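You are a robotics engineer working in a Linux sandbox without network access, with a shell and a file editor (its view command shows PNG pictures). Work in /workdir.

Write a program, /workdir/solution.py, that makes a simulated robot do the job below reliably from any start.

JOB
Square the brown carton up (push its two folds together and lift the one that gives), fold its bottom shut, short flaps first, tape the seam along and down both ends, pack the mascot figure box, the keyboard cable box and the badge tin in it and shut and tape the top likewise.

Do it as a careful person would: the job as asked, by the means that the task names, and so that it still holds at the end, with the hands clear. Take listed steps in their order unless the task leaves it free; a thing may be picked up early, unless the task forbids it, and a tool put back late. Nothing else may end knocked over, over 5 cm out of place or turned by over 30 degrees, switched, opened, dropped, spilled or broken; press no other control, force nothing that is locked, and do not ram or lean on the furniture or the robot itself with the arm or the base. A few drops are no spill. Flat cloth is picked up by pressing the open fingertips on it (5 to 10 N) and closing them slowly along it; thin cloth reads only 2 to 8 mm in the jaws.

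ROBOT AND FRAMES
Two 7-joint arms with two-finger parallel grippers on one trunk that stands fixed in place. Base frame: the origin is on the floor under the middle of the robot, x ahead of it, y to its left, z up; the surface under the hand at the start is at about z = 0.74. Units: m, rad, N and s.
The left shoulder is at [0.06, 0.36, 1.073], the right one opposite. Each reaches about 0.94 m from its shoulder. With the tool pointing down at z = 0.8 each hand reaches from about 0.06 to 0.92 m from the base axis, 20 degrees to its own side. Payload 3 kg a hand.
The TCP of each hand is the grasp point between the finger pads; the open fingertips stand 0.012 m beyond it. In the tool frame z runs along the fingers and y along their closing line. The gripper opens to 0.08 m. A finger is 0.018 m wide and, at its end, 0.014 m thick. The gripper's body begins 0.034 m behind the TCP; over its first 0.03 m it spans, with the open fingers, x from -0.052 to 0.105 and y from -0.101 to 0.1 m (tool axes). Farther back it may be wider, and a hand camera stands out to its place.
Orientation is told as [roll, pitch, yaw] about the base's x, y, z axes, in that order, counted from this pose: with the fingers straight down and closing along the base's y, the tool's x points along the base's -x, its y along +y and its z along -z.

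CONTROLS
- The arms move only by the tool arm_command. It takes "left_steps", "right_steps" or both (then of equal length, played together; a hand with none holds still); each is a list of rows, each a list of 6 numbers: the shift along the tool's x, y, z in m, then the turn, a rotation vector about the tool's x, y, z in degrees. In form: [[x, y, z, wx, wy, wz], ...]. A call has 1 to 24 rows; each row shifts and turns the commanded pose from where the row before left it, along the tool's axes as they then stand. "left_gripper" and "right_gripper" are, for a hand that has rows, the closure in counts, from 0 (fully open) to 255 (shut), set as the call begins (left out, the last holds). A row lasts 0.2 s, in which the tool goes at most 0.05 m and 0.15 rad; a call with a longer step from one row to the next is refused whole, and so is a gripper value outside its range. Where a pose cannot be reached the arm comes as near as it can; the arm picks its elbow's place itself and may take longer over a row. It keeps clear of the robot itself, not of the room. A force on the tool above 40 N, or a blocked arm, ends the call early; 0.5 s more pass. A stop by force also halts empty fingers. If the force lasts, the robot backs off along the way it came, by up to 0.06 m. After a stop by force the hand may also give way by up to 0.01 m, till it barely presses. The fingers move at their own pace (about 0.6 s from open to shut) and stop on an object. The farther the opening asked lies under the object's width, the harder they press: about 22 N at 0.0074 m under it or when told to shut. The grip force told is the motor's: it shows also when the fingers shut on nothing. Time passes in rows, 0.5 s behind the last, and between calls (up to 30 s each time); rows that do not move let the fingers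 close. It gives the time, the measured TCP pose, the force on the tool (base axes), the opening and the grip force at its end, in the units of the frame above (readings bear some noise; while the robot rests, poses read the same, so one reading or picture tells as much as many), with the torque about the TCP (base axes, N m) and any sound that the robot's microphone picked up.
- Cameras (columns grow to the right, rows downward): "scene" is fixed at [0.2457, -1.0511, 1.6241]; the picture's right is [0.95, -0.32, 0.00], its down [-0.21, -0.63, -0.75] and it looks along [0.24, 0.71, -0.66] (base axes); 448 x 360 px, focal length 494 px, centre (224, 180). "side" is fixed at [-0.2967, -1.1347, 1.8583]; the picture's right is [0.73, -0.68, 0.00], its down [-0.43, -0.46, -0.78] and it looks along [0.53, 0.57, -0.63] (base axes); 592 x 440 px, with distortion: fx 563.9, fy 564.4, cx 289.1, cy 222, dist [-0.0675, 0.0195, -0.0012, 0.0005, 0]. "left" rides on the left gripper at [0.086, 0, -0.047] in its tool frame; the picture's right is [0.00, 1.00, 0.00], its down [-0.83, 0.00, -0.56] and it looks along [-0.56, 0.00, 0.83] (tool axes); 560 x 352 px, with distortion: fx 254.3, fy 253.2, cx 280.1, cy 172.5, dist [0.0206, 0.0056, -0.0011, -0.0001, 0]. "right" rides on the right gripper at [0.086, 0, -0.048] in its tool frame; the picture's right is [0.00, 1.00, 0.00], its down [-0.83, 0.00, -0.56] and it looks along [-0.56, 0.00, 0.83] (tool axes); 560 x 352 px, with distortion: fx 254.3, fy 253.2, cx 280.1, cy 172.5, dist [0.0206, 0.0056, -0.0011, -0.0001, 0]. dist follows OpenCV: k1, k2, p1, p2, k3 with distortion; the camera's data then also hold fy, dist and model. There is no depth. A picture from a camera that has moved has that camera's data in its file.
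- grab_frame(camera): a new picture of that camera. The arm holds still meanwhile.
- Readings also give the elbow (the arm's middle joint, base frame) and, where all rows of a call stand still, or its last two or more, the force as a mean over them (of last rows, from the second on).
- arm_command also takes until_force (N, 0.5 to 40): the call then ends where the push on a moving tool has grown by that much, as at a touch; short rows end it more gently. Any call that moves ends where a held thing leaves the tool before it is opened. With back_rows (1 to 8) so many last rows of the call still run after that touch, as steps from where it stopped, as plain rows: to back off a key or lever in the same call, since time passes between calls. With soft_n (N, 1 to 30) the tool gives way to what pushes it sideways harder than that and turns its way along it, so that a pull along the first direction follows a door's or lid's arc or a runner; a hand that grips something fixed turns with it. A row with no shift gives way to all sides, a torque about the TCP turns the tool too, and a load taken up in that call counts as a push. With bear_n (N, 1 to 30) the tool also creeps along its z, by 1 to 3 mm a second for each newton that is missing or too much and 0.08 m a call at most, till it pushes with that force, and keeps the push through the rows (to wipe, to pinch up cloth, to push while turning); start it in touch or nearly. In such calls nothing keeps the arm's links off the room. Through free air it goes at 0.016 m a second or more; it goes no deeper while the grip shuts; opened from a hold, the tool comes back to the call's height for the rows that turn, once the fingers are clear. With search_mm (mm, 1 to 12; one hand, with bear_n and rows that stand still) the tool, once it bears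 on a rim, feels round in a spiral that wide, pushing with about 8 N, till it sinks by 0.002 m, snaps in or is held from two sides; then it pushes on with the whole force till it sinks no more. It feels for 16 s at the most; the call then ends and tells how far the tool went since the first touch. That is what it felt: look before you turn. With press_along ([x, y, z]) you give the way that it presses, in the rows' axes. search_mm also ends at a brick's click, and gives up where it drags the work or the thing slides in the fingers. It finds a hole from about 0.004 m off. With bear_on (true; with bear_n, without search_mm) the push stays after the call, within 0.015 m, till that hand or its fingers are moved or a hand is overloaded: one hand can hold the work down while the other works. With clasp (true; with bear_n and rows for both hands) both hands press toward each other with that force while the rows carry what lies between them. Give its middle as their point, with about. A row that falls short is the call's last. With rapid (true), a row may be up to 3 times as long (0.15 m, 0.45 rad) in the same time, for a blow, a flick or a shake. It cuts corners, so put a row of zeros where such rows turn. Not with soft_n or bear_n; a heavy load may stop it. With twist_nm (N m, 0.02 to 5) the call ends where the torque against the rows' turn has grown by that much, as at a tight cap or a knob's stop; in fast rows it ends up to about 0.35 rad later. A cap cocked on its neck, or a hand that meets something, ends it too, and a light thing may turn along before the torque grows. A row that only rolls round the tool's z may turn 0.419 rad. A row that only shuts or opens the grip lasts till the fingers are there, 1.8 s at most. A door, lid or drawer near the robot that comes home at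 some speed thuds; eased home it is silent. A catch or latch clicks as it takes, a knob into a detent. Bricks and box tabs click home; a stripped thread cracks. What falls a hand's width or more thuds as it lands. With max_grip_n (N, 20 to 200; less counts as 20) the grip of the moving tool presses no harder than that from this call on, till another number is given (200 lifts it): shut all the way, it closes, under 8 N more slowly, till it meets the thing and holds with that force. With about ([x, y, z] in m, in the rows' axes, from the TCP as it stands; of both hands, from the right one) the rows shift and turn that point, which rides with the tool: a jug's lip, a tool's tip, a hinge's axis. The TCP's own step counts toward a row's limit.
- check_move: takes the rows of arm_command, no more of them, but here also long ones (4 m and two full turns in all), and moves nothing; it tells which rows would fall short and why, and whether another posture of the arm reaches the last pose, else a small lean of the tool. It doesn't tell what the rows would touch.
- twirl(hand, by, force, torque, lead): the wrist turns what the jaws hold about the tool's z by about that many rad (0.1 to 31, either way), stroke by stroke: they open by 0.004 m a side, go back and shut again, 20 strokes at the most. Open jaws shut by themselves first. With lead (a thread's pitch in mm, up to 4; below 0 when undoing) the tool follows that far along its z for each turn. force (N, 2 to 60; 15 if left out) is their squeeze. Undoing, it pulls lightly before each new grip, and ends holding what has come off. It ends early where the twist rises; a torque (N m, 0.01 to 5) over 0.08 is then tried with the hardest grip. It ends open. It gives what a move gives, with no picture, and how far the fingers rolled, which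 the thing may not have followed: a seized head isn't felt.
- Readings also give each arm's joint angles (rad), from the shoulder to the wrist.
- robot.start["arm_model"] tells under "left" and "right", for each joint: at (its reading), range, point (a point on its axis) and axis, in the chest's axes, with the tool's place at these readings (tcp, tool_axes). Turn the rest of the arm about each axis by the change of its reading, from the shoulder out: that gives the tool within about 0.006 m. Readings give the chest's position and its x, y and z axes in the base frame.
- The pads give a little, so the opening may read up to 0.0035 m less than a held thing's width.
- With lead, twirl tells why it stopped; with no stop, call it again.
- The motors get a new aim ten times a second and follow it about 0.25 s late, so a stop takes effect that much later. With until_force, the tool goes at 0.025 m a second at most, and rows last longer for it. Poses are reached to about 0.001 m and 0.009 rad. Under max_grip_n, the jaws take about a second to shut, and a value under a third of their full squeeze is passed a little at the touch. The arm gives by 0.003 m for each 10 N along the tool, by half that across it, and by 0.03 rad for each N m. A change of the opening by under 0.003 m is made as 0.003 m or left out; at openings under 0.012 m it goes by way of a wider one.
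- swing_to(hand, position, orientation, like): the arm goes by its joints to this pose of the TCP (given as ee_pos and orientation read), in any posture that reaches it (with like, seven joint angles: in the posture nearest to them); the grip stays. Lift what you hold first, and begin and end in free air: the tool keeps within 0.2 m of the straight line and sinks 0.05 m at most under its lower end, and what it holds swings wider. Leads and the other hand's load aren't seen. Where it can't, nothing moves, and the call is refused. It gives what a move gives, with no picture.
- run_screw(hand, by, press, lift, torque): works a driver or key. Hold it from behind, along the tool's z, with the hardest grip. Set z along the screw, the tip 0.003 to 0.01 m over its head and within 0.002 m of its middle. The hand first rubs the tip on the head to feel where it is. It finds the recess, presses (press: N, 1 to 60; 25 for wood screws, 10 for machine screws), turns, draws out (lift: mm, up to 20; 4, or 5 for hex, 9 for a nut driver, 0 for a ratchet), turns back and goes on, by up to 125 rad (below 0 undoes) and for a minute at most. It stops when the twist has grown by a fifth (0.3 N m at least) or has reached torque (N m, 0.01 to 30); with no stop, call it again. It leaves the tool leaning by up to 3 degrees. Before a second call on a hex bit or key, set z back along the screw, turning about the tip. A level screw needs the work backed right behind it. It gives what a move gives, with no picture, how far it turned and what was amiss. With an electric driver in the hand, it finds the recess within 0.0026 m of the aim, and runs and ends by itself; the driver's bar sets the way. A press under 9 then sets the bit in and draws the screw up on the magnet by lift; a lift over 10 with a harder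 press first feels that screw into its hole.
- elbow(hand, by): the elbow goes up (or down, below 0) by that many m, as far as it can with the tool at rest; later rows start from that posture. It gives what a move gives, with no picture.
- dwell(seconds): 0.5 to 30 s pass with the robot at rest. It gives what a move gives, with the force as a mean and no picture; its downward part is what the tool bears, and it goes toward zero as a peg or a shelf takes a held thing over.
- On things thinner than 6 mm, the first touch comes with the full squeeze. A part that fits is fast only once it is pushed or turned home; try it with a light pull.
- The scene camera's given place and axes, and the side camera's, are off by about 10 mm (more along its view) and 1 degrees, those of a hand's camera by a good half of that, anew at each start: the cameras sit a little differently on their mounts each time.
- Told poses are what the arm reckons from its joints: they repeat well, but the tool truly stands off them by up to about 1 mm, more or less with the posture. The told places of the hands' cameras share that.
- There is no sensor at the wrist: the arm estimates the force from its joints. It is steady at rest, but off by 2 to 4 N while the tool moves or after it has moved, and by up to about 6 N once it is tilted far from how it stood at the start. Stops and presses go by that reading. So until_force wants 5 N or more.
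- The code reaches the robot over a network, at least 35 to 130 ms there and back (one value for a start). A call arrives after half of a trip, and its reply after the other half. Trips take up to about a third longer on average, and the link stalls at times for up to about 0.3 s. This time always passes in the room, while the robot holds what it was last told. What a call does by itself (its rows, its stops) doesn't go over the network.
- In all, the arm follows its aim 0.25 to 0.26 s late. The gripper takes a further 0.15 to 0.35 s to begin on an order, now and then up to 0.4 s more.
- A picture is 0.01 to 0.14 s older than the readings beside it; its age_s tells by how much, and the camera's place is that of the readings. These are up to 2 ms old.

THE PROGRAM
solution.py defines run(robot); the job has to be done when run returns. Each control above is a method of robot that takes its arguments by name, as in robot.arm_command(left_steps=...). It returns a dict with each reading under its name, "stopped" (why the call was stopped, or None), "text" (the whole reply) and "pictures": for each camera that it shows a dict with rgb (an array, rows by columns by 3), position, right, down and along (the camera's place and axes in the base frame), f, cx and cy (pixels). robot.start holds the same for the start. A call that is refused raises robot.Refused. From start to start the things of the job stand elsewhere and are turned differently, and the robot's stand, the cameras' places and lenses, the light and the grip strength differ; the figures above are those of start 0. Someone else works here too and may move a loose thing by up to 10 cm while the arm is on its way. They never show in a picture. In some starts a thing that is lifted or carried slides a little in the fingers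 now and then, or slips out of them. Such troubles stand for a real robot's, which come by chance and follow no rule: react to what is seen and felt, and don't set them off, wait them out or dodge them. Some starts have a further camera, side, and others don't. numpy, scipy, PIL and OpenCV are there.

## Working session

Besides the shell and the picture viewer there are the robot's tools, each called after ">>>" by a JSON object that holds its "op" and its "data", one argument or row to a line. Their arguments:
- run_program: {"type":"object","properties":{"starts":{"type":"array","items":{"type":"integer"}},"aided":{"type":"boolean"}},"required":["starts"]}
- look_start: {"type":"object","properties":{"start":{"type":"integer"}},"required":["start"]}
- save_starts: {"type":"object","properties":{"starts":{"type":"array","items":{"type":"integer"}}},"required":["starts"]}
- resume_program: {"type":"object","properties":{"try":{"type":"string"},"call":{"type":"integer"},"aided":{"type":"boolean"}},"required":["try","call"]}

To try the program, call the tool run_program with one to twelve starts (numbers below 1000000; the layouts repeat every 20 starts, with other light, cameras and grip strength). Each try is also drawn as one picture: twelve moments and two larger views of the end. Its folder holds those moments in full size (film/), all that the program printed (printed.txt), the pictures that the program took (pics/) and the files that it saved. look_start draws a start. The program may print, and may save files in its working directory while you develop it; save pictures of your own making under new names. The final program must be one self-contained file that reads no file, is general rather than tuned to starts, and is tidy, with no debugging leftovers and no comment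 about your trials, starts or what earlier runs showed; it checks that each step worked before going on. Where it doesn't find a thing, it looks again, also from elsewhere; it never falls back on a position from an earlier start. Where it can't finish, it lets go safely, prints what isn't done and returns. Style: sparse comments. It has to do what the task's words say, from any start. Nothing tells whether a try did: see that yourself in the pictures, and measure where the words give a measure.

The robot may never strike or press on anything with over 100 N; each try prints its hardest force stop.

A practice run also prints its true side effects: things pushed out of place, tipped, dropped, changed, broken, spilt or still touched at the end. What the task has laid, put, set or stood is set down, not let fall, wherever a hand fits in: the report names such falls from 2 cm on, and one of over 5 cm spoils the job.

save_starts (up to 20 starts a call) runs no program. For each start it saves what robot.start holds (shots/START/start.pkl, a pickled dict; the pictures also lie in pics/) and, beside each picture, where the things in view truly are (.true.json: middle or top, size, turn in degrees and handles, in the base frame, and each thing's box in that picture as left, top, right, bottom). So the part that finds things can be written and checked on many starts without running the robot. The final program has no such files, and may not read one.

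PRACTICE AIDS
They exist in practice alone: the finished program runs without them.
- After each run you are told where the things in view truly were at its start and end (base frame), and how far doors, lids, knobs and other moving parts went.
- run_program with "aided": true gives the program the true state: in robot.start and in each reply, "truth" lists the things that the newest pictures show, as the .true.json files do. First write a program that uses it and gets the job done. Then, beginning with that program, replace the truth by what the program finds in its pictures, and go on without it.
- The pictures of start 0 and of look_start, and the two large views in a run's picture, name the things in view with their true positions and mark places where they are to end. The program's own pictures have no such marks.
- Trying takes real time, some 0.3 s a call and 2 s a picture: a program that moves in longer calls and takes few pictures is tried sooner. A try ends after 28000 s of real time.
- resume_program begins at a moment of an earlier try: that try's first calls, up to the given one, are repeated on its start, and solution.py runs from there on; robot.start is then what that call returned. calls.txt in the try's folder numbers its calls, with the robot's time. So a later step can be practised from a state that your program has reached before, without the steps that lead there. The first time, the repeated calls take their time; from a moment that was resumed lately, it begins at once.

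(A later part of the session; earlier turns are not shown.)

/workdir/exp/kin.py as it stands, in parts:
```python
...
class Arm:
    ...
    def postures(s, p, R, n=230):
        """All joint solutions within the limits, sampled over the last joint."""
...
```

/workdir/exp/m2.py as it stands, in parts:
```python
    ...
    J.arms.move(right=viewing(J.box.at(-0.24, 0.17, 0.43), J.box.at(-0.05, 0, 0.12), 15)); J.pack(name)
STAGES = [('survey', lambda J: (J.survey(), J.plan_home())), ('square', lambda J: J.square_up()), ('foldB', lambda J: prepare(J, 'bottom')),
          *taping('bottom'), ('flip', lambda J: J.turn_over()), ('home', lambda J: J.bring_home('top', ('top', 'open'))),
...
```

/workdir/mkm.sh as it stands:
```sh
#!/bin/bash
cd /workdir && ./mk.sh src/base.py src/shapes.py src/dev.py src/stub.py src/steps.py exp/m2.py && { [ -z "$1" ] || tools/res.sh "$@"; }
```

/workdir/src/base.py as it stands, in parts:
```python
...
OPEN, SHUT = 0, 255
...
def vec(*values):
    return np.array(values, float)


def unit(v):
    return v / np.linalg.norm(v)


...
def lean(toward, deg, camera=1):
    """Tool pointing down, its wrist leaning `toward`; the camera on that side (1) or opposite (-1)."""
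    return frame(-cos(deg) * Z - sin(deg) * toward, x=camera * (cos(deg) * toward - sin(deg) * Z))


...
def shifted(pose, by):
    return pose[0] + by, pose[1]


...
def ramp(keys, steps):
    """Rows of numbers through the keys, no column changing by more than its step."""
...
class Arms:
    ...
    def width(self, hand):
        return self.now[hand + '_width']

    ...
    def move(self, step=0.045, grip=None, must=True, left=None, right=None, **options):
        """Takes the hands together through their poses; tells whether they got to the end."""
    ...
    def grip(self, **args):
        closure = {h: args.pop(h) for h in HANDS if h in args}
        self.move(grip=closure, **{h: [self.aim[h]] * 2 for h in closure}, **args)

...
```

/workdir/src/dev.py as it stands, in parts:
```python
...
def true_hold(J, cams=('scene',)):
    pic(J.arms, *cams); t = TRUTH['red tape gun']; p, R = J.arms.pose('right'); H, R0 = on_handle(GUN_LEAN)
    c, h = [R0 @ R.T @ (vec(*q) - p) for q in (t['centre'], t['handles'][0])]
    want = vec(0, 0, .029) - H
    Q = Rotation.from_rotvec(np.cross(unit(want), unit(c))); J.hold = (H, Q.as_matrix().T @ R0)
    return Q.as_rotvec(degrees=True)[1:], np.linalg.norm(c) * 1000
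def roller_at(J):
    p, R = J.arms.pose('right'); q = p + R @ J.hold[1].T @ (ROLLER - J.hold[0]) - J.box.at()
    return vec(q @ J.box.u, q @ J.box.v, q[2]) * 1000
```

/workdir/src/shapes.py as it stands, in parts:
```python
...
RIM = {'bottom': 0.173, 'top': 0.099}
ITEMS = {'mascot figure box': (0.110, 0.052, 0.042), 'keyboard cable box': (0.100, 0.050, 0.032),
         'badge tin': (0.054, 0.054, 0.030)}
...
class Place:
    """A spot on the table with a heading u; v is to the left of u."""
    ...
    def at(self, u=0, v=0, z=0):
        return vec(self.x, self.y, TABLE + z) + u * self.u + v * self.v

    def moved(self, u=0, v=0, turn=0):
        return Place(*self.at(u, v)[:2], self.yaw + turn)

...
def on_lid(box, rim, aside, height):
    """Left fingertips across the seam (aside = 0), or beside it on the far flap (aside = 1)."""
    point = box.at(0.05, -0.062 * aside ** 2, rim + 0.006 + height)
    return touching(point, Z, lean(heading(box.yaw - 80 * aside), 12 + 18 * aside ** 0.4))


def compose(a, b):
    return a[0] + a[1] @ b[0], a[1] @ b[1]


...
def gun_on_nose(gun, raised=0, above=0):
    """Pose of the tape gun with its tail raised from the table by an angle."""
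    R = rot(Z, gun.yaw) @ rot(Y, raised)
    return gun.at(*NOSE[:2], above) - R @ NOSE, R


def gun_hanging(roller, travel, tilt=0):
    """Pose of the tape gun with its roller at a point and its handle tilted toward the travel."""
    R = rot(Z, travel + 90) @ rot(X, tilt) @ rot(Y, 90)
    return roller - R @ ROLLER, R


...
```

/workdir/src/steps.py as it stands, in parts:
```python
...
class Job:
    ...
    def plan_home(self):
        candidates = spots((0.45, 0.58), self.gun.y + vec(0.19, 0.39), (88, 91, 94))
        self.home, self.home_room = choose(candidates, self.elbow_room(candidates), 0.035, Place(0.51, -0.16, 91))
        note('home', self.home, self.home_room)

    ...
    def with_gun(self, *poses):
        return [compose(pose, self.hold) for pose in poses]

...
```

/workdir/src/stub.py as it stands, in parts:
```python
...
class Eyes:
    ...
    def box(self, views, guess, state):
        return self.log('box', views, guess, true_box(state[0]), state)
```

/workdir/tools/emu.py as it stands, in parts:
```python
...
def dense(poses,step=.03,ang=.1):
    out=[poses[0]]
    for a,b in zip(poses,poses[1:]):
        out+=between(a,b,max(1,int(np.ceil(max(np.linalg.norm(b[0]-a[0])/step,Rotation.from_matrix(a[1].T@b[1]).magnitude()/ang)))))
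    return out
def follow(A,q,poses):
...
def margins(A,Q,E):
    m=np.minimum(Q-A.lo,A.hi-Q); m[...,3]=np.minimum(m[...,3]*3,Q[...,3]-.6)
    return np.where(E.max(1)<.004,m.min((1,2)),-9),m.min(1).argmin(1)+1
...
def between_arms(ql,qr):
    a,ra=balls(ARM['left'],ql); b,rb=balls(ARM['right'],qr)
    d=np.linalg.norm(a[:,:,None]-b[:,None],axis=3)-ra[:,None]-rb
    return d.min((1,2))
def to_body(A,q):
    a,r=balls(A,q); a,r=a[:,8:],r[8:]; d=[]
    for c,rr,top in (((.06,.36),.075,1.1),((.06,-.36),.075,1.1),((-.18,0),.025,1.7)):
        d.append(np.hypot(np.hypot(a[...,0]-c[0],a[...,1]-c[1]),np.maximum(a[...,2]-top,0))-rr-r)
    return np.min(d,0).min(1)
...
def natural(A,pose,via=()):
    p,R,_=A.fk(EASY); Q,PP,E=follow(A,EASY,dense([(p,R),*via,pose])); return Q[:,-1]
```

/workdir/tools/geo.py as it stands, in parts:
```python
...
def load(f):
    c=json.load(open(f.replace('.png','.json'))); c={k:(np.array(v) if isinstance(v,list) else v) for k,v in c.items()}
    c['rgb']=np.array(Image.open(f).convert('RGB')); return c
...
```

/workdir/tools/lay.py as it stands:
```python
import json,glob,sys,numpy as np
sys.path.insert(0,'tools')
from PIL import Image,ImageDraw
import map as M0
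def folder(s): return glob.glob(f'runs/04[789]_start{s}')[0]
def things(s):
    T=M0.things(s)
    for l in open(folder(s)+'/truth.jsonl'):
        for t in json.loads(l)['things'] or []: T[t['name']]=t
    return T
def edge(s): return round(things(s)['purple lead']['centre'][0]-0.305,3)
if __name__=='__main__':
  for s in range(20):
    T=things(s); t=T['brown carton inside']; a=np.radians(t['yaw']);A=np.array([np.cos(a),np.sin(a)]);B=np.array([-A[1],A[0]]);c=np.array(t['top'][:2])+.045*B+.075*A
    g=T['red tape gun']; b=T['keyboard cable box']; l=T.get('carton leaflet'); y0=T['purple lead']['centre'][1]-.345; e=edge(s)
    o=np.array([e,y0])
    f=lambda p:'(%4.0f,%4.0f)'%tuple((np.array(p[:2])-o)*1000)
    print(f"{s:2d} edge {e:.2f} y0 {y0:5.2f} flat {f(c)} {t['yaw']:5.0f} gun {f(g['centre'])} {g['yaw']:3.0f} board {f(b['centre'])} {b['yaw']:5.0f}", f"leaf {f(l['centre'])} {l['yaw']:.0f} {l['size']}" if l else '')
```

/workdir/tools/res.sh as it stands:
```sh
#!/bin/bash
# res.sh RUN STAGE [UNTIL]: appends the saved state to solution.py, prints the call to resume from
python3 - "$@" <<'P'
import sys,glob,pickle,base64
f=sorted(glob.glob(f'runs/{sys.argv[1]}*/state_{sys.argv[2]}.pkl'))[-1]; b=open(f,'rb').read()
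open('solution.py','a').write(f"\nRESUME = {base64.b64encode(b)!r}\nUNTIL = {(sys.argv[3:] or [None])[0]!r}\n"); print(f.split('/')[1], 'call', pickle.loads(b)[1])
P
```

View /workdir/v/a.png

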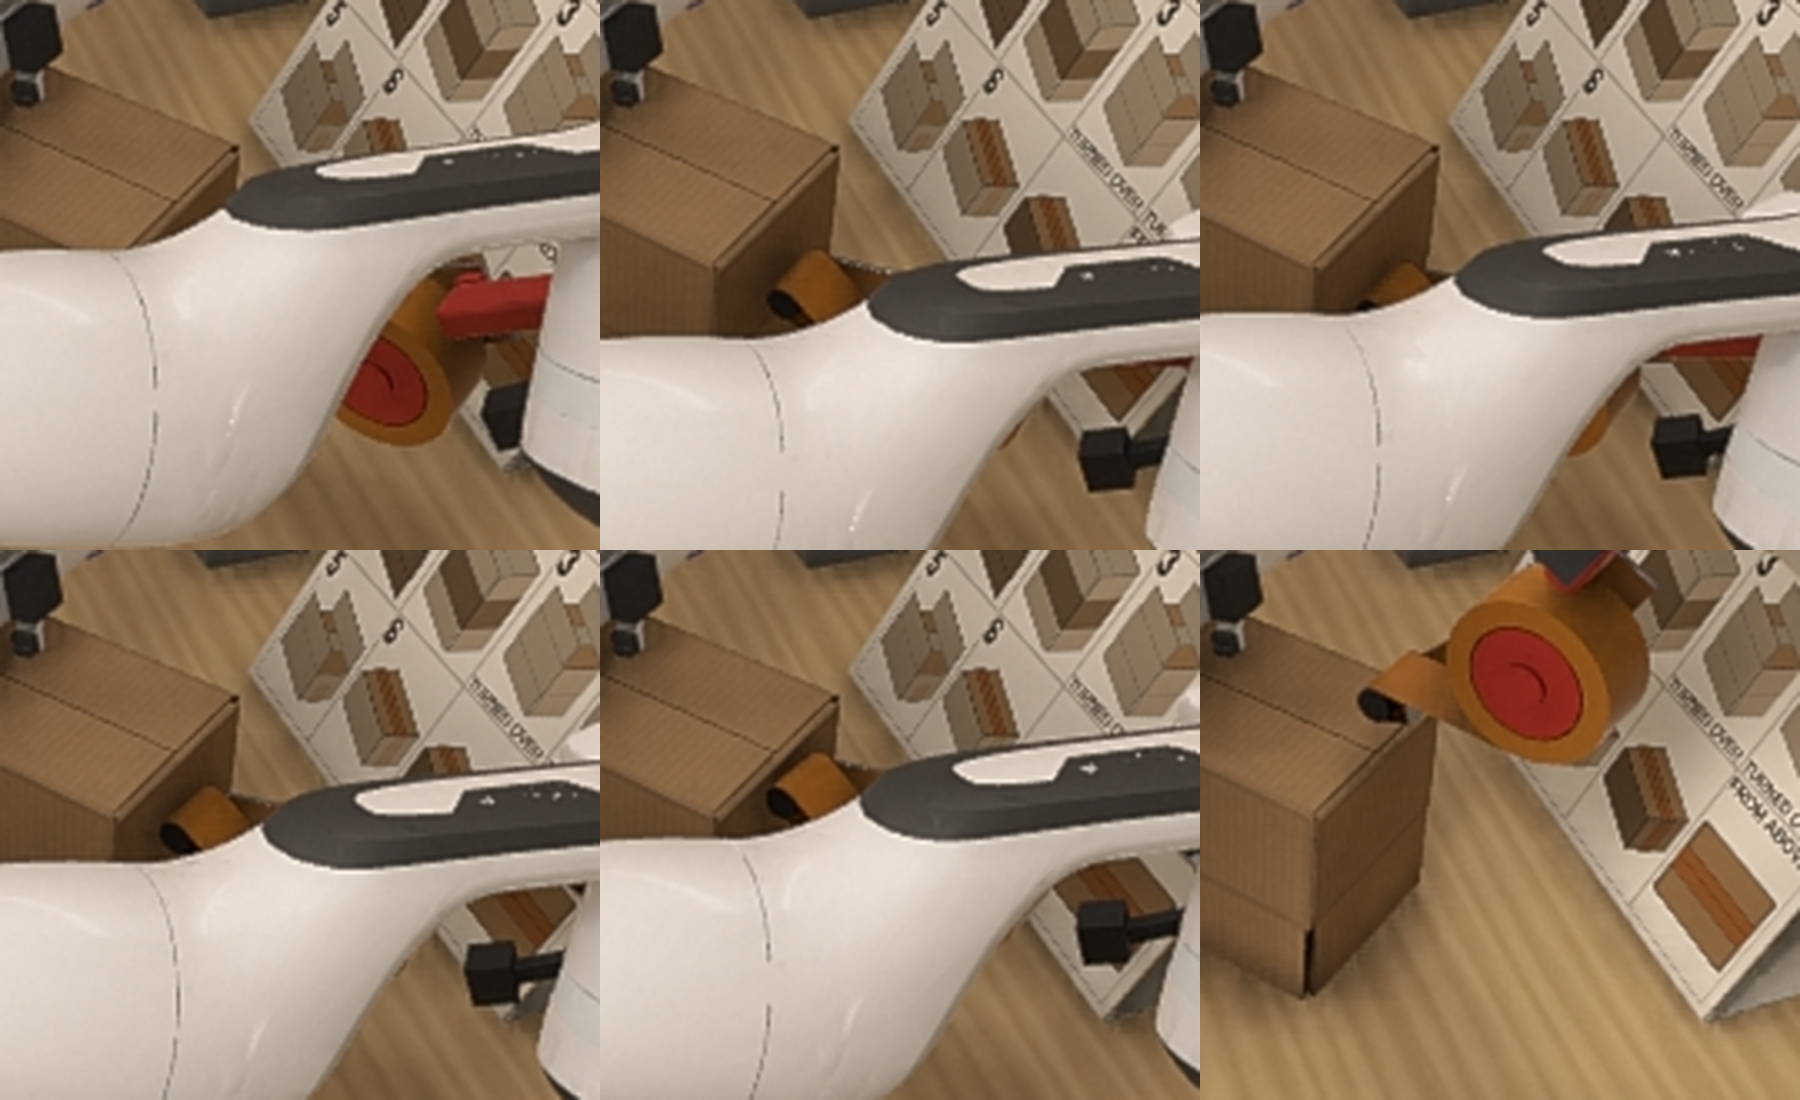

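```bash
cd /workdir
cat tools/emu.py tools/env.py exp/kin.py; cat tools/mock.py
```

```text
exec(open('tools/env.py').read())
def spinv(ax,a):
    K=np.array([[0,-ax[2],ax[1]],[ax[2],0,-ax[0]],[-ax[1],ax[0],0]]); return np.eye(3)+np.sin(a)[:,None,None]*K+(1-np.cos(a))[:,None,None]*(K@K)
def jacv(A,q):
    n=len(q); R=np.tile(np.eye(3),(n,1,1)); t=np.zeros((n,3)); P=[];W=[]
    for i in range(7):
        p=R@A.pt[i]+t; W.append(R@A.ax[i]); P.append(p); R=R@spinv(A.ax[i],q[:,i]-A.at[i]); t=p-R@A.pt[i]
    tcp=R@A.tcp+t; W=np.stack(W,1); P=np.stack(P,1)
    return np.concatenate([np.cross(W,tcp[:,None]-P),W],2).transpose(0,2,1),tcp,R@A.R,P
def dense(poses,step=.03,ang=.1):
    out=[poses[0]]
    for a,b in zip(poses,poses[1:]):
        out+=between(a,b,max(1,int(np.ceil(max(np.linalg.norm(b[0]-a[0])/step,Rotation.from_matrix(a[1].T@b[1]).magnitude()/ang)))))
    return out
def follow(A,q,poses):
    q=np.atleast_2d(q).copy(); Q=[];PP=[];E=[]
    for p,R in poses:
        for it in range(5):
            J,tcp,Rq,P=jacv(A,q); e=np.concatenate([p-tcp,Rotation.from_matrix(R@Rq.transpose(0,2,1)).as_rotvec()],1)
            Ji=J.transpose(0,2,1)@np.linalg.inv(J@J.transpose(0,2,1)+1e-5*np.eye(6)); dq=(Ji@e[...,None])[...,0]
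            push=np.maximum(0,A.lo+.3-q)-np.maximum(0,q-A.hi+.3); push[:,3]=0
            if it>=2 and (it==4 or not push.any()) and np.abs(e).max()<1e-3: break
            if it<3:
                nl=push-(Ji@(J@push[...,None]))[...,0]; dq+=nl*np.minimum(.6,.05/(np.linalg.norm(nl,axis=1,keepdims=True)+1e-9))
            q+=dq*np.minimum(1,.3/(np.abs(dq).max(1,keepdims=True)+1e-9))
        Q.append(q.copy()); PP.append(np.concatenate([P,tcp[:,None]],1)); E.append(np.linalg.norm(e,axis=1))
    return np.stack(Q,1),np.stack(PP,1),np.stack(E,1)
def margins(A,Q,E):
    m=np.minimum(Q-A.lo,A.hi-Q); m[...,3]=np.minimum(m[...,3]*3,Q[...,3]-.6)
    return np.where(E.max(1)<.004,m.min((1,2)),-9),m.min(1).argmin(1)+1
def hold(roller,f,phi,ug,beta,cam):
    u,v=-cos(phi)*Z-sin(phi)*f,sin(phi)*Z-cos(phi)*f; w=np.cross(u,v)
    return roller+(ug-.1415)*u+.033*v,frame(sin(beta)*u-cos(beta)*w,y=v*cam)
def tpath(b,end,ug,beta,cam,d=1):
    K=[(-.16,.05,-20),(-.14,-.055,-44),(-.116,-.055,-44),(-.116,0,-40),(-.105,.01,-25),(-.07,.01,-10),(.04,.01,15),(.1,.01,40),(.116,0,52),(.116,-.078,52),(.116,-.078,36),(.15,-.07,36),(.15,.04,15)]
    return dense([hold(b.at(s*d,0,RIM[end]+.006+h),b.u*d,f,ug,beta,cam) for s,h,f in K])
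def balls(A,q):
    """sphere centres (n,k,3) and radii of an arm"""
    J,tcp,R,P=jacv(A,q); z=R[:,:,2]; out=[];rad=[]
    def seg(a,b,r,n):
        for k in np.linspace(0,1,n): out.append(a+(b-a)*k); rad.append(r)
    seg(P[:,1],P[:,2],.07,5); seg(P[:,3],P[:,3],.075,1); a5=J[:,3:,4]; seg(P[:,3],P[:,4]-.25*a5,.065,3); seg(P[:,4]-.2*a5,P[:,4],.06,4)
    a6=J[:,3:,5]; seg(P[:,4]-.04*a6,P[:,4]+.05*a6,.055,2)
    seg(tcp-.26*z,tcp-.13*z,.05,4); seg(tcp-.067*z-.075*R[:,:,1],tcp-.067*z+.075*R[:,:,1],.036,5); seg(tcp-.058*z+.09*R[:,:,0],tcp,.022,1)
    return np.stack(out,1),np.array(rad)
def between_arms(ql,qr):
    a,ra=balls(ARM['left'],ql); b,rb=balls(ARM['right'],qr)
    d=np.linalg.norm(a[:,:,None]-b[:,None],axis=3)-ra[:,None]-rb
    return d.min((1,2))
def to_body(A,q):
    a,r=balls(A,q); a,r=a[:,8:],r[8:]; d=[]
    for c,rr,top in (((.06,.36),.075,1.1),((.06,-.36),.075,1.1),((-.18,0),.025,1.7)):
        d.append(np.hypot(np.hypot(a[...,0]-c[0],a[...,1]-c[1]),np.maximum(a[...,2]-top,0))-rr-r)
    return np.min(d,0).min(1)
EASY=vec(0,0,0,2.2,0,1,0)
def natural(A,pose,via=()):
    p,R,_=A.fk(EASY); Q,PP,E=follow(A,EASY,dense([(p,R),*via,pose])); return Q[:,-1]
import sys,pickle,json,glob; sys.path.insert(0,'tools')
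exec(open('src/base.py').read()+open('src/shapes.py').read()+open('src/steps.py').read()); Rot=Rotation
exec(open('exp/kin.py').read()); np.set_printoptions(precision=2,suppress=True,linewidth=170)
ST=pickle.load(open('shots/15/start.pkl','rb')); ARM={h:Arm(ST,h) for h in HANDS}
def spin(axis, ang):
    return Rot.from_rotvec(np.asarray(ang)[..., None] * axis).as_matrix()
def turn_between(w, u, v):
    return np.arctan2(np.cross(u, v) @ w, (u * v).sum(-1) - (u @ w) * (v @ w))
def two_turns(w1, w2, u, v, sign):
    """Angles about w1 and w2 that take u to v (w2 first)."""
    k, n = w1 @ w2, np.cross(w1, w2)
    a = (k * (u @ w2) - v @ w1) / (k * k - 1); b = (k * (v @ w1) - u @ w2) / (k * k - 1)
    g = ((u * u).sum(-1) - a * a - b * b - 2 * a * b * k) / (n @ n)
    m = a[:, None] * w1 + b[:, None] * w2 + sign * np.sqrt(np.abs(g))[:, None] * n
    return turn_between(w1, m, v), turn_between(w2, u, m), g >= 0
class Arm:
    def __init__(s, start, hand):
        m = start['arm_model'][hand]
        C = np.array(start['chest axes'], float).T; o = np.array(start['chest position'], float)
        s.at = np.array(m['at']); s.lo, s.hi = np.array(m['range']).T
        s.pt = np.array(m['point']) @ C.T + o
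        s.ax = np.array([unit(C @ a) for a in np.array(m['axis'])])
        s.tcp = C @ m['tcp'] + o
        s.R = Rot.from_matrix(C @ np.array(m['tool_axes']).T).as_matrix()
    def fk(s, q):
        R, t, pts = np.eye(3), np.zeros(3), []
        for i, d in enumerate(q - s.at):
            pts.append(R @ s.pt[i] + t)
            R = R @ spin(s.ax[i], d)
            t = pts[-1] - R @ s.pt[i]
        return R @ s.tcp + t, R @ s.R, np.array(pts)
    def margin(s, q): return np.minimum(q - s.lo, s.hi - q)
    def postures(s, p, R, n=230):
        """All joint solutions within the limits, sampled over the last joint."""
        ax, S, E, W, F = s.ax, s.pt[1], s.pt[3], s.pt[5], s.pt[6]
        d7 = np.linspace(s.lo[6], s.hi[6], n) - s.at[6]
        Rt = R @ s.R.T
        G = Rt @ spin(ax[6], -d7)
        Wn = p + Rt @ (F - s.tcp) + G @ (W - F)
        u, v = (x - ax[3] * (x @ ax[3]) for x in (W - E, S - E))
        c = (u @ u + v @ v - ((Wn - S) ** 2).sum(-1)) / (2 * np.linalg.norm(u) * np.linalg.norm(v))
        mid = turn_between(ax[3], u, v)
        d4 = mid + np.sign(-mid) * np.arccos(np.clip(c, -1, 1))
        R4 = spin(ax[3], d4); out = []
        for s1 in (1, -1):
            d5, d6, ok = two_turns(ax[4], ax[5], np.einsum('nji,nj->ni', G, S - Wn), (S - E) @ R4 + E - W, s1)
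            M = G @ (R4 @ spin(ax[4], d5) @ spin(ax[5], d6)).transpose(0, 2, 1)
            for s2 in (1, -1):
                d1, d2, ok2 = two_turns(ax[0], ax[1], np.tile(ax[2], (n, 1)), M @ ax[2], s2)
                N = (spin(ax[0], d1) @ spin(ax[1], d2)).transpose(0, 2, 1) @ M
                d3 = turn_between(ax[2], np.tile(ax[3], (n, 1)), N @ ax[3])
                q = np.column_stack([d1, d2, d3, d4, d5, d6, d7]) + s.at
                mid7 = (s.lo + s.hi) / 2
                q = (q - mid7 + np.pi) % (2 * np.pi) - np.pi + mid7
                out.append(q[ok & ok2 & (np.abs(c) <= 1) & (s.margin(q).min(1) >= 0)])
        return np.vstack(out)
    def route(s, poses, q0=None, jump=0.45):
        """The joint path along the poses that keeps farthest from the limits."""
        Q, back = [], []
        for k, (p, R) in enumerate(poses):
            q = s.postures(p, R)
            if not len(q): return -1 + k / len(poses), None
            m = s.margin(q).min(1)
            if k == 0: score = m if q0 is None else np.where(np.abs(q - q0).max(1) < jump, m, -9)
            else:
                D = np.abs(q[:, None] - Q[-1][None]).max(2)
                c = np.where(D < jump, score[None] - 0.01 * D, -9); back.append(c.argmax(1)); score = np.minimum(c.max(1), m)
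            if score.max() < -1: return -1 + k / len(poses), None
            Q.append(q)
        i = score.argmax(); best = score[i]; path = [Q[-1][i]]
        for q, b in zip(Q[-2::-1], back[::-1]): i = b[i]; path.append(q[i])
        return best, np.array(path[::-1])
"""mock.py mainfile starts... : dry run, prints plan and least clearances per step"""
import sys,pickle,inspect; sys.path.insert(0,'tools')
import lay
exec(open('tools/emu.py').read()+open(sys.argv[1]).read())
np.set_printoptions(precision=2,suppress=True,linewidth=170)
OUT=[];JOB=[]
def note(tag,*a):
    if tag in('home','stand','flip','slide','TROUBLE'): OUT.append(tag+' '+' '.join(f'({x.x:.2f},{x.y:.2f},{x.yaw:.0f})' if isinstance(x,Place) else f'{x*1e3:.0f}' if isinstance(x,(float,np.floating)) else str(x) for x in a))
def pic(*a): pass
Job.gun_state=lambda *a: None
def _take(*a): pass
class Eyes:
    def __init__(s,arms): pass
    def shoot(s,*h): return []
    def calibrate(s,v): pass
    def everything(s,v):
        T=lay.things(S); e=lay.edge(S); y0=T['purple lead']['centre'][1]-.345; P=lambda t:Place(*t['centre'][:2],t['yaw'])
        t=T['brown carton inside']; l=T.get('carton leaflet'); leaf=P(l) if l else Place(e+.505,y0-.22,-90)
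        return Place(*t['top'][:2],t['yaw']).moved(.075,.045),P(T['red tape gun']),{n:(P(T[n]),sz,.006) for n,sz in ITEMS.items()},P(T['keyboard cable box']),leaf.moved(0,-.0965),e
    def flat(s,v,g): return g
    def gun(s,v,g): return g
    def item(s,n,v,g): return g
    def box(s,v,g,st): return g
    def __getattr__(s,n): return lambda *a,**k: True
def stack():
    f=sys._getframe(1); o=[]
    while f:
        if hasattr(Job,f.f_code.co_name) and f.f_code.co_name!='run': o.append(f.f_code.co_name)
        f=f.f_back
    return o
import os; V=os.environ.get('V'); OFF=len((open('src/base.py').read()+open('src/shapes.py').read()).split('\n'))-1
def where():
    f=sys._getframe(1); o=[]
    while f:
        if hasattr(Job,f.f_code.co_name) and f.f_code.co_name!='run': o.append(f'{f.f_code.co_name}:{f.f_lineno-OFF}')
        f=f.f_back
    return '<'.join(o[:2])
class Robot:
    class Refused(Exception): pass
    def __init__(s):
        s.start=pickle.load(open(f'shots/{S}/start.pkl','rb')); s.o={k:v for k,v in s.start.items() if k!='pictures'}; s.o['stopped']=None; s.rows=0; s.calls=0; s.gaps={}; s.q={h:vec(*s.o[h+'_joint angles'])[None] for h in HANDS}; s.lim={}; s.near={}
    def put(s,h,p,R):
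        s.o[h+'_ee_pos']=list(p); s.o[h+'_orientation']=list(Rotation.from_matrix(R@DOWN).as_euler('xyz'))
        J=JOB[0]
        if J.gun:
            st=stack(); pts=hand_points((p,R))
            g=[distance(pts,[o]).min() for o in J.solids()]+[pts[:,2].min()-TABLE+.02]; i=int(np.argmin(g)); k=st[0] if st else '?'
            nm=(['handle','roll','nose','tray','leaf']+[n[:4] for n in J.items]+['table'])[i]
            if not(k in('tape','lay_tape','roll') and i<3) and (k,nm) not in (('take_gun','handle'),('return_gun','handle')) and not (k=='pick' and nm==list(J.items)[0][:4]) and g[i]<s.gaps.get(k,(1,))[0]: s.gaps[k]=g[i],h[0]+':'+nm+(f'{p.round(2)}{R[2,0]:.2f}' if g[i]<0 else '')
    def arm_command(s,**a):
        s.calls+=1; n=max(len(a.get(h+'_steps',[])) for h in HANDS); QQ={}; k=(stack()+['?'])[0]
        for h in HANDS:
            p=vec(*s.o[h+'_ee_pos']); R=Rotation.from_euler('xyz',s.o[h+'_orientation']).as_matrix()@DOWN; path=[]
            for r in a.get(h+'_steps',[]):
                assert np.linalg.norm(r[:3])<=.05 and np.radians(np.linalg.norm(r[3:]))<=.15
                p=p+R@r[:3]; R=R@Rotation.from_rotvec(r[3:],degrees=True).as_matrix(); s.put(h,p,R); path.append((p,R))
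            QQ[h]=s.q[h].repeat(n,0)
            if path:
                Q,_,E=follow(ARM[h],s.q[h],path); m,j=margins(ARM[h],Q,E); QQ[h]=Q[0]; s.q[h]=Q[:,-1]
                if m[0]<s.lim.get(k,(9,))[0]: s.lim[k]=m[0],f'{h[0]}q{j[0]}'
                if V and m[0]<.12: print('  ',where(),h,f'{m[0]:.2f} q{j[0]}',Q[0,0],'->',Q[0,-1],p)
                if m[0]<-.5: s.reset(h,p,R)
                s.o[h+'_joint angles']=list(s.q[h][0])
                g=to_body(ARM[h],Q[0]).min()
                if g<s.near.get(k,(9,))[0]: s.near[k]=g,h[0]+'body'
            if h+'_gripper' in a: s.o[h+'_width']=max(.08*(1-a[h+'_gripper']/255),{'take_gun':.022,'pick':.051}.get(k,0))
        g=between_arms(QQ['left'],QQ['right']).min()
        if g<s.near.get(k,(9,))[0]: s.near[k]=g,'arms'
        if V and g<.01: print('  ',where(),f'arms {g*1e3:.0f}',s.q['left'][0],s.q['right'][0])
        s.rows+=n; return dict(s.o)
    def reset(s,h,p,R,like=EASY):
        q=ARM[h].postures(p,R)
        if len(q): s.q[h]=q[np.linalg.norm(q-like,axis=1).argmin()][None]; s.o[h+'_joint angles']=list(s.q[h][0])
    def elbow(s,hand,by):
        A=ARM[hand]; q=s.q[hand]; p,R,P=A.fk(q[0]); z0=P[3,2]
        for i in range(60):
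            J,_,_,P=jacv(A,q); N=np.linalg.svd(J[0])[2][-1]; d=jacv(A,q+.01*N)[3][0,3]-P[0,3]; sg=np.sign(d[2]*by) if i else (np.sign(d[2]*by) if abs(d[2])>3e-4 else np.sign(d[1]*SIDE[hand]))
            if i and sg*N@last<0 and (by>0): break
            if i and by<0: sg=np.sign(N@last)
            last=sg*N; q=follow(A,q+.04*last,[(p,R)])[0][:,0]
            if abs(P[0,3,2]-z0)>=abs(by): break
        s.q[hand]=q; s.o[hand+'_joint angles']=list(q[0]); return dict(s.o)
    def check_move(s,**a): return {}
    def swing_to(s,hand,position,orientation,like):
        pose=vec(*position),Rotation.from_euler('xyz',orientation).as_matrix()@DOWN; s.put(hand,*pose); s.reset(hand,*pose,vec(*like)); return dict(s.o)
MOCK=True
import collections
TRUTH=collections.defaultdict(lambda:dict(centre=[0,0,0],yaw=0,tilt=0))
for S in map(int,sys.argv[2:] or range(20)):
    OUT.clear(); JOB.clear(); r=Robot(); run(r)
    print(S,f'{r.rows*.2+r.calls*.65:.0f}s',*OUT,'|',*[f'{k}={g*1e3:.0f}{n}' for k,(g,n) in r.gaps.items() if g<.012],'|',*[f'{k}={m:.2f}{n}' for k,(m,n) in r.lim.items() if m<.12],'|',*[f'{k}={g*1e3:.0f}{n}' for k,(g,n) in r.near.items() if g<.015])
```

```bash
cd /workdir && cat > tools/sc1.py <<'E'
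exec(open('tools/emu.py').read())
A=ARM['right']
def gpath(b,end,beta,H):
    K=[(-.17,.05,-20),(-.14,-.055,-46),(-.116,-.055,-46),(-.116,0,-40),(-.105,.01,-25),(-.07,.01,-10),(.04,.01,15),(.1,.01,40),(.116,0,52),(.116,-.078,52),(.116,-.078,36),(.15,-.07,36),(.15,.04,15)]
    return dense([compose(gun_hanging(b.at(s,0,RIM[end]+.006+h),b.yaw,f),(H,lean(-X,beta,-1))) for s,h,f in K])
if __name__=='__main__':
  H=vec(-.036,-.016,.036)
  for beta in (32,):
    for psi in (95,110,125,135,145):
        row=[]
        for x,y in ((.47,-.2),(.47,-.08),(.51,-.22),(.51,-.15),(.56,-.2),(.56,-.08)):
            r=[]
            for end in RIM:
                P=gpath(Place(x,y,psi),end,beta,H); q=A.postures(*P[0],n=70)
                q=q[np.abs(q[:,0])<2]
                if not len(q): r.append('none'); continue
                Q,_,E=follow(A,q,P); m,j=margins(A,Q,E); i=m.argmax(); r.append(f'{m[i]:.2f}q{j[i]}/{(m>.1).sum()}')
                if (x,y,end)==(.51,-.15,'top'): best=Q[i,0],Q[i,-12]
            row.append(' '.join(r))
        print(beta,psi,' | '.join(row),*best)
E
time python3 tools/sc1.py
```

```text
32 95 0.25q2/17 0.29q7/18 | 0.28q5/17 0.22q2/6 | 0.23q2/34 0.27q7/19 | 0.34q6/31 0.20q2/10 | 0.25q6/29 0.32q2/29 | 0.26q2/26 0.20q2/10 [-1.41 -1.13  1.18  2.79  2.16  1.26 -1.32] [-0.85 -1.52  1.79  2.12  0.36  0.53  0.44]
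32 110 0.20q6/13 0.17q2/5 | 0.25q6/37 0.31q7/32 | 0.21q6/14 0.18q2/7 | 0.20q6/21 0.16q2/26 | 0.20q2/14 0.17q2/8 | 0.26q2/24 0.28q7/25 [-1.68 -0.99  1.3   2.55  2.08  1.45 -1.49] [-0.62 -1.55  1.86  2.38  0.73  0.25  0.12]
32 125 0.25q2/5 0.21q1/2 | 0.20q6/15 0.17q2/5 | 0.03q6/0 0.02q1/0 | 0.25q2/13 0.32q1/7 | 0.24q2/8 0.19q2/8 | 0.16q6/11 0.24q6/2 [-1.89 -0.61  1.54  2.27  1.83  1.34 -1.66] [-0.62 -1.32  2.02  2.28  2.28 -0.2  -1.55]
32 135 -0.28q4/0 0.21q5/1 | 0.26q2/13 0.31q2/1 | 0.21q2/1 0.12q5/2 | 0.31q2/1 0.12q5/1 | 0.19q5/1 0.06q2/0 | 0.32q2/9 0.19q2/7 [-0.57  0.19  0.44  2.09  1.32  0.87 -1.66] [-0.36 -1.48  1.94  2.47  2.64  0.05 -1.83]
32 145 0.05q4/0 -0.19q4/0 | 0.32q2/5 0.16q2/6 | -0.01q4/0 -0.12q4/0 | 0.20q2/2 0.05q5/0 | 0.05q5/0 -0.20q5/0 | 0.17q5/1 0.03q5/0 [-0.76  0.38  0.73  1.93  1.06  0.88 -1.57] [-0.12 -1.6   1.98  2.69  2.78  0.27 -1.86]
real	0m9.329s
user	0m9.191s
sys	0m0.144s
```

```bash
cd /workdir && cat > tools/homes.py <<'E'
exec(open('tools/emu.py').read()); import lay
def note(*a): pass
out={}
for S in range(20):
    T=lay.things(S); e=lay.edge(S); y0=T['purple lead']['centre'][1]-.345; P=lambda t:Place(*t['centre'][:2],t['yaw'])
    l=T.get('carton leaflet'); leaf=P(l) if l else Place(e+.505,y0-.22,-90)
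    J=Job.__new__(Job); J.gun=P(T['red tape gun']); J.items={n:(P(T[n]),sz,.006) for n,sz in ITEMS.items()}; J.tray=P(T['keyboard cable box']); J.foot=leaf.moved(0,-.0965); J.edge=e
    J.plan_home(); out[S]=[[*p.spot[0]] for p in (J.gun,J.home,J.foot,J.tray)]+[e,float(J.home_room)]
    print(S,*[np.round(v,2) for v in out[S]])
json.dump(out,open('tools/homes.json','w'))
E
time python3 tools/homes.py
```

```text
0 [ 0.54 -0.52 10.  ] [ 0.54 -0.19 91.  ] [  0.76  -0.27 -90.  ] [  0.46   0.1  170.  ] 0.35 0.02
1 [ 0.62 -0.41 13.  ] [ 0.54 -0.07 91.  ] [  0.81  -0.17 -90.  ] [ 0.7  0.2 91. ] 0.4 0.04
2 [ 0.43 -0.41 17.  ] [ 0.51 -0.16 91.  ] [  0.69  -0.16 -80.  ] [ 0.42  0.13 84.  ] 0.25 0.01
3 [ 0.56 -0.46  6.  ] [ 0.49 -0.14 91.  ] [  0.76  -0.22 -90.  ] [  0.51   0.12 -88.  ] 0.35 0.03
4 [ 0.43 -0.45  7.  ] [ 0.49 -0.12 88.  ] [  0.66  -0.21 -92.  ] [  0.42   0.14 -87.  ] 0.25 0.02
5 [ 0.47 -0.48  4.  ] [ 0.5  -0.15 94.  ] [  0.67  -0.22 -87.  ] [   0.38    0.17 -162.  ] 0.25 0.02
6 [ 0.61 -0.52  9.  ] [ 0.53 -0.19 91.  ] [  0.81  -0.27 -90.  ] [  0.64   0.07 -94.  ] 0.4 0.03
7 [ 0.52 -0.54 18.  ] [ 0.47 -0.21 94.  ] [  0.71  -0.32 -90.  ] [  0.49   0.04 -94.  ] 0.3 0.02
8 [ 0.51 -0.49  0.  ] [ 0.51 -0.15 91.  ] [  0.71  -0.26 -87.  ] [  0.57   0.13 -84.  ] 0.3 0.03
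9 [ 0.53 -0.52  4.  ] [ 0.49 -0.19 94.  ] [  0.71  -0.27 -90.  ] [  0.49   0.06 -91.  ] 0.3 0.03
10 [ 0.56 -0.38 10.  ] [ 0.47 -0.06 88.  ] [  0.76  -0.12 -90.  ] [ 0.49  0.28 12.  ] 0.35 0.02
11 [ 0.57 -0.41 11.  ] [ 0.53 -0.08 94.  ] [  0.81  -0.17 -90.  ] [  0.6    0.17 -96.  ] 0.4 0.03
12 [ 0.43 -0.53  8.  ] [ 0.5  -0.18 94.  ] [  0.69  -0.28 -73.  ] [  0.41   0.07 -77.  ] 0.25 0.02
13 [ 0.55 -0.43  9.  ] [ 0.51 -0.15 91.  ] [  0.76  -0.17 -90.  ] [0.48 0.21 0.  ] 0.35 0.02
14 [ 0.62 -0.48  7.  ] [ 0.53 -0.14 91.  ] [  0.81  -0.22 -90.  ] [   0.57    0.12 -102.  ] 0.4 0.03
15 [ 0.43 -0.49 -1.  ] [ 0.49 -0.21 91.  ] [   0.68   -0.25 -106.  ] [0.42 0.14 7.  ] 0.25 0.02
16 [ 0.48 -0.36 15.  ] [ 0.46 -0.03 91.  ] [  0.75  -0.15 -77.  ] [ 0.57  0.2  84.  ] 0.3 0.02
17 [ 0.55 -0.5   1.  ] [ 0.47 -0.19 94.  ] [  0.76  -0.22 -90.  ] [   0.54    0.14 -179.  ] 0.35 0.02
18 [ 0.53 -0.4   8.  ] [ 0.5  -0.13 91.  ] [  0.73  -0.27 -86.  ] [   0.48    0.22 -174.  ] 0.35 0.02
19 [ 0.53 -0.46 10.  ] [ 0.47 -0.14 88.  ] [  0.76  -0.22 -90.  ] [  0.48   0.2  -21.  ] 0.35 0.02
real	0m10.611s
user	0m10.468s
sys	0m0.300s
```

```bash
cd /workdir && cat > tools/sc2.py <<'E'
exec(open('tools/emu.py').read())
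A=ARM['right']; L=ARM['left']; HM=json.load(open('tools/homes.json'))
H=vec(-.042,-.016,.036); hold=(H,lean(-X,32,-1))
def G(b,end,K): return [compose(gun_hanging(b.at(s,0,RIM[end]+.006+h),b.yaw,f),hold) for s,h,f in K]
K1=[(-.17,.05,-20),(-.14,-.055,-46),(-.116,-.055,-46),(-.116,0,-40),(-.105,.01,-25),(-.07,.01,-10)]
K2=[(-.07,.01,-10),(.04,.01,15),(.1,.01,40),(.116,0,52),(.116,-.078,52),(.116,-.078,36),(.15,-.07,36)]
K3=[(.15,-.07,36),(.15,.04,15),(-.17,.05,-20)]
def carry(g,b,end,sg):
    a=compose(gun_on_nose(g,0,0),hold); a1=shifted(a,.2*Z); e=G(b,end,K1[:1])[0]
    rv=Rotation.from_matrix(e[1]@a[1].T).as_rotvec(); 
    if np.sign(rv@a[1][:,2])!=sg: rv=rv-2*np.pi*unit(rv)
    return [a]+[(a1[0]+(e[0]-a1[0])*k,Rotation.from_rotvec(rv*k).as_matrix()@a[1]) for k in np.linspace(0,1,12)]
def chain(S,end,psi,sg,q0=None,n=60):
    g,b=Place(*HM[str(S)][0]),Place(*HM[str(S)][1][:2],psi); C=carry(g,b,end,sg)
    q=A.postures(*C[0],n=n if q0 is None else 400)
    q=q[np.abs(q[:,0])<2] if q0 is None else q[[np.linalg.norm(q-q0,axis=1).argmin()]]
    out=[];qq=q
    for P in (C,G(b,end,K1),G(b,end,K2),G(b,end,K3),C[::-1]):
        Q,_,E=follow(A,qq,dense(P)); out.append((Q,*margins(A,Q,E))); qq=Q[:,-1]
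    ql1=natural(L,on_lid(b,RIM[end],0,0)); ql2=follow(L,ql1,dense([on_lid(b,RIM[end],k,0) for k in (0,.5,1)]))[0][:,-1]
    gaps=np.array([[between_arms(ql.repeat(len(Q),0),Q).min() for Q in o[0]] for ql,o in ((ql1,out[1]),(ql2,out[2]))])
    body=np.array([min(to_body(A,o[0][i]).min() for o in out) for i in range(len(q))])
    return q,out,gaps,body
if __name__=='__main__':
  for S in (0,10,12):
    for psi in (91,108):
      for sg in (1,-1):
        q,out,gaps,body=chain(S,'top',psi,sg); m=np.min([o[1] for o in out[:4]],0)
        print(S,psi,sg,len(q),(m>.05).sum())
        for i in np.argsort(-m)[:12:4]:
            if m[i]>0: print('    ',q[i],*[f'{o[1][i]:.2f}q{o[2][i]}' for o in out],gaps[:,i]*1e3//1,body[i]*1e3//1,out[1][0][i,8],out[2][0][i,-1])
E
time python3 tools/sc2.py
```

```text
0 91 1 89 0
0 91 -1 89 0
0 108 1 89 0
0 108 -1 89 1
     [-0.71  0.46  0.33  2.35  2.12  0.2   0.43] 0.49q7 0.74q5 0.06q6 0.25q6 0.49q7 [81. 28.] 143.0 [-0.87  0.33  0.51  2.31  1.69  0.86 -1.74] [-1.02 -1.11  2.01  2.    2.56 -0.32 -1.82]
     [-1.22  0.67  0.73  2.19  2.72 -0.03 -0.45] 0.10q6 0.23q1 0.00q6 0.25q6 0.49q7 [81. 38.] 146.0 [-2.49 -0.57  2.06  2.34  1.99  1.4  -1.6 ] [-1.02 -1.11  2.02  2.01  2.54 -0.32 -1.8 ]
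10 91 1 57 0
     [-1.7   1.34  1.11  2.51 -2.31  0.71 -2.19] 0.28q2 0.03q2 0.26q7 0.24q7 0.13q6 [81.  1.] 66.0 [-2.08  1.65  1.1   2.77 -2.78  0.42  1.67] [ 0.29  1.01  1.16  1.78 -1.93  1.84  1.55]
10 91 -1 57 0
10 108 1 57 3
     [-1.77  1.46  1.13  2.53 -2.31  0.81 -2.29] 0.29q2 0.14q2 0.44q7 0.37q7 0.37q2 [81. 32.] 53.0 [-1.7   1.53  1.17  2.44 -2.29  0.11  1.31] [ 0.2   0.78  1.17  2.1  -1.93  1.59  1.6 ]
10 108 -1 57 0
12 91 1 73 0
12 91 -1 73 0
     [-1.89 -1.68  2.01  2.84  2.58  1.66  1.4 ] 0.13q2 0.27q2 0.19q2 0.01q6 -0.13q4 [81.  9.] 39.0 [-1.88 -1.04  1.63  2.86  2.49  1.7  -1.36] [-0.84 -1.36  1.79  2.27  0.41  0.4   0.58]
12 108 1 73 0
12 108 -1 73 0
real	0m15.933s
user	0m16.011s
sys	0m0.096s
```

```bash
cd /workdir && python3 - <<'E'
s=open('exp/m2.py').read()
s=s.replace("STAGES = [","def probe(J):\n    pass\nSTAGES = [")
open('/tmp/m2.py','w').write(s)
E
cat > exp/h3.py <<'E'
def lay_tape(J, end):
    A = J.arms; box = J.box; rim = RIM[end]
    def roll(step, *keys, fix=False):
        ok = A.move(step, right=J.with_gun(*[gun_hanging(box.at(s, 0, rim + 0.006 + h), box.yaw, tilt) for s, h, tilt in ramp(keys, (0.05, 0.05, 5))[1:]]), must=False)
        h = J.hold; e = true_hold(J); r = roller_at(J)
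        if not fix: J.hold = h
        note(str(np.round(keys[-1], 4)), ok, e[0], r, A.width('right') * 1000, A.now['right_grasp_force'], A.heard)
    roll(0.03, (-0.2, 0.06, -10), (-0.16, 0.03, -20))
    for G in (24, 27, 30, 33, 36, 200):
        A.grip(right=SHUT, max_grip_n=G)
        roll(.03, (-.16, .03, -20), (-.135, -.055, -48), fix=True)
        roll(.005, (-.135, -.055, -48), (-.111, -.055, -48), (-.111, -.04, -48))
        roll(.02, (-.111, -.04, -48), (-.14, -.02, -30), (-.16, .03, -20))
        if 'rip' in A.heard: break
Job.lay_tape = lay_tape
E
./mk.sh src/base.py src/shapes.py src/dev.py src/stub.py src/steps.py exp/m2.py exp/h3.py; tools/res.sh 061_start8 tapeB layB
```

```text
061_start8 call 66
```

>>> {"op": "resume_program", "data": {
  "try": "061_start8",
  "call": 66,
  "aided": true
}}

```text
start 8: the program ran to its end; ended at 204 s after 50 calls; force stops 0; side effects: prize carton back bottom is still touched; prize carton front bottom is still touched; prize tape gun is still touched; picture: runs/068_start8/film.png
truly, at the start (base frame, m): mascot figure box middle [0.667, 0.139, 0.767], turned -80.0 degrees; brown carton inside top [0.367, -0.13, 0.818], turned -76.0 degrees; keyboard cable box middle [0.573, 0.13, 0.762], turned -84.0 degrees; badge tin middle [0.478, 0.12, 0.761], turned -84.0 degrees; prize board middle [0.573, 0.13, 0.743], turned -84.0 degrees; brown carton back top flap middle [0.533, -0.243, 0.751], turned to 0.0 degrees (shut 90.0, open 0.0); brown carton back wall middle [0.447, -0.264, 0.751], turned to 178.0 degrees (shut 90.0, open 0.0); brown carton left top flap middle [0.485, -0.069, 0.748], turned to 0.0 degrees (shut 90.0, open 0.0); purple lead middle [0.605, 0.345, 0.743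]; brown carton front top flap middle [0.496, -0.097, 0.742], turned to 0.0 degrees (shut 90.0, open 0.0); brown carton back bottom flap middle [0.361, -0.286, 0.751], turned to 0.0 degrees (shut 90.0, open 0.0); brown carton right bottom flap middle [0.372, -0.314, 0.744], turned to -0.0 degrees (shut 90.0, open 0.0); brown carton left wall middle [0.403, -0.09, 0.748], turned to 2.0 degrees (shut 90.0, open 0.0); blue lead middle [0.684, 0.345, 0.743]; red tape gun middle [0.513, -0.494, 0.769], turned 0.0 degrees; carton leaflet middle [0.805, -0.258, 0.873], turned -87.0 degrees
truly, at the end (base frame, m): brown carton middle [0.453, -0.207, 0.866], turned -55.0 degrees; mascot figure box middle [0.667, 0.139, 0.767], turned -80.0 degrees; brown carton inside top [0.516, -0.163, 0.911], turned -55.0 degrees; keyboard cable box middle [0.573, 0.13, 0.762], turned -84.0 degrees; badge tin middle [0.478, 0.12, 0.761], turned -84.0 degrees; brown carton left bottom flap middle [0.476, -0.106, 0.913], turned to 90.0 degrees (shut 90.0, open 0.0); brown carton front bottom flap middle [0.484, -0.185, 0.917], turned to 90.3 degrees (shut 90.0, open 0.0); brown carton back bottom flap middle [0.547, -0.14, 0.917], turned to 90.3 degrees (shut 90.0, open 0.0); brown carton left wall middle [0.454, -0.075, 0.866], turned to 89.9 degrees (shut 90.0, open 0.0); brown carton back wall middle [0.579, -0.118, 0.866], turned to 90.1 degrees (shut 90.0, open 0.0); brown carton right bottom flap middle [0.555, -0.219, 0.913], turned to 90.0 degrees (shut 90.0, open 0.0); red tape gun middle [0.661, -0.371, 1.064], turned 127.0 degrees; brown carton right wall middle [0.577, -0.25, 0.866], turned to 89.9 degrees (shut 90.0, open 0.0); brown carton left top flap middle [0.454, -0.075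, 0.781], turned to 0.0 degrees (shut 90.0, open 0.0); brown carton front top flap middle [0.453, -0.206, 0.778], turned to 0.9 degrees (shut 90.0, open 0.0); brown carton back top flap middle [0.578, -0.119, 0.778], turned to 1.7 degrees (shut 90.0, open 0.0)
truly, parts that move: brown carton back top flap turns from 90 (shut) to 0 (open) degrees: 0 at the start, 0 to 2 on the way, 1.7 at the end; brown carton back wall turns from 90 (shut) to 0 (open) degrees: 178 at the start, 45 to 178 on the way, 90.1 at the end; brown carton left top flap turns from 90 (shut) to 0 (open) degrees: 0 at the start, 0 to 0 on the way, 0 at the end; brown carton front top flap turns from 90 (shut) to 0 (open) degrees: 0 at the start, -0.2 to 1.1 on the way, 0.9 at the end; brown carton back bottom flap turns from 90 (shut) to 0 (open) degrees: 0 at the start, 0 to 90.3 on the way, 90.3 at the end; brown carton right bottom flap turns from 90 (shut) to 0 (open) degrees: -0 at the start, -0 to 121.5 on the way, 90 at the end; brown carton left wall turns from 90 (shut) to 0 (open) degrees: 2 at the start, 2 to 135 on the way, 89.9 at the end; brown carton front bottom flap turns from 90 (shut) to 0 (open) degrees: 0 at the start, -2.3 to 90.3 on the way, 90.3 at the end
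```

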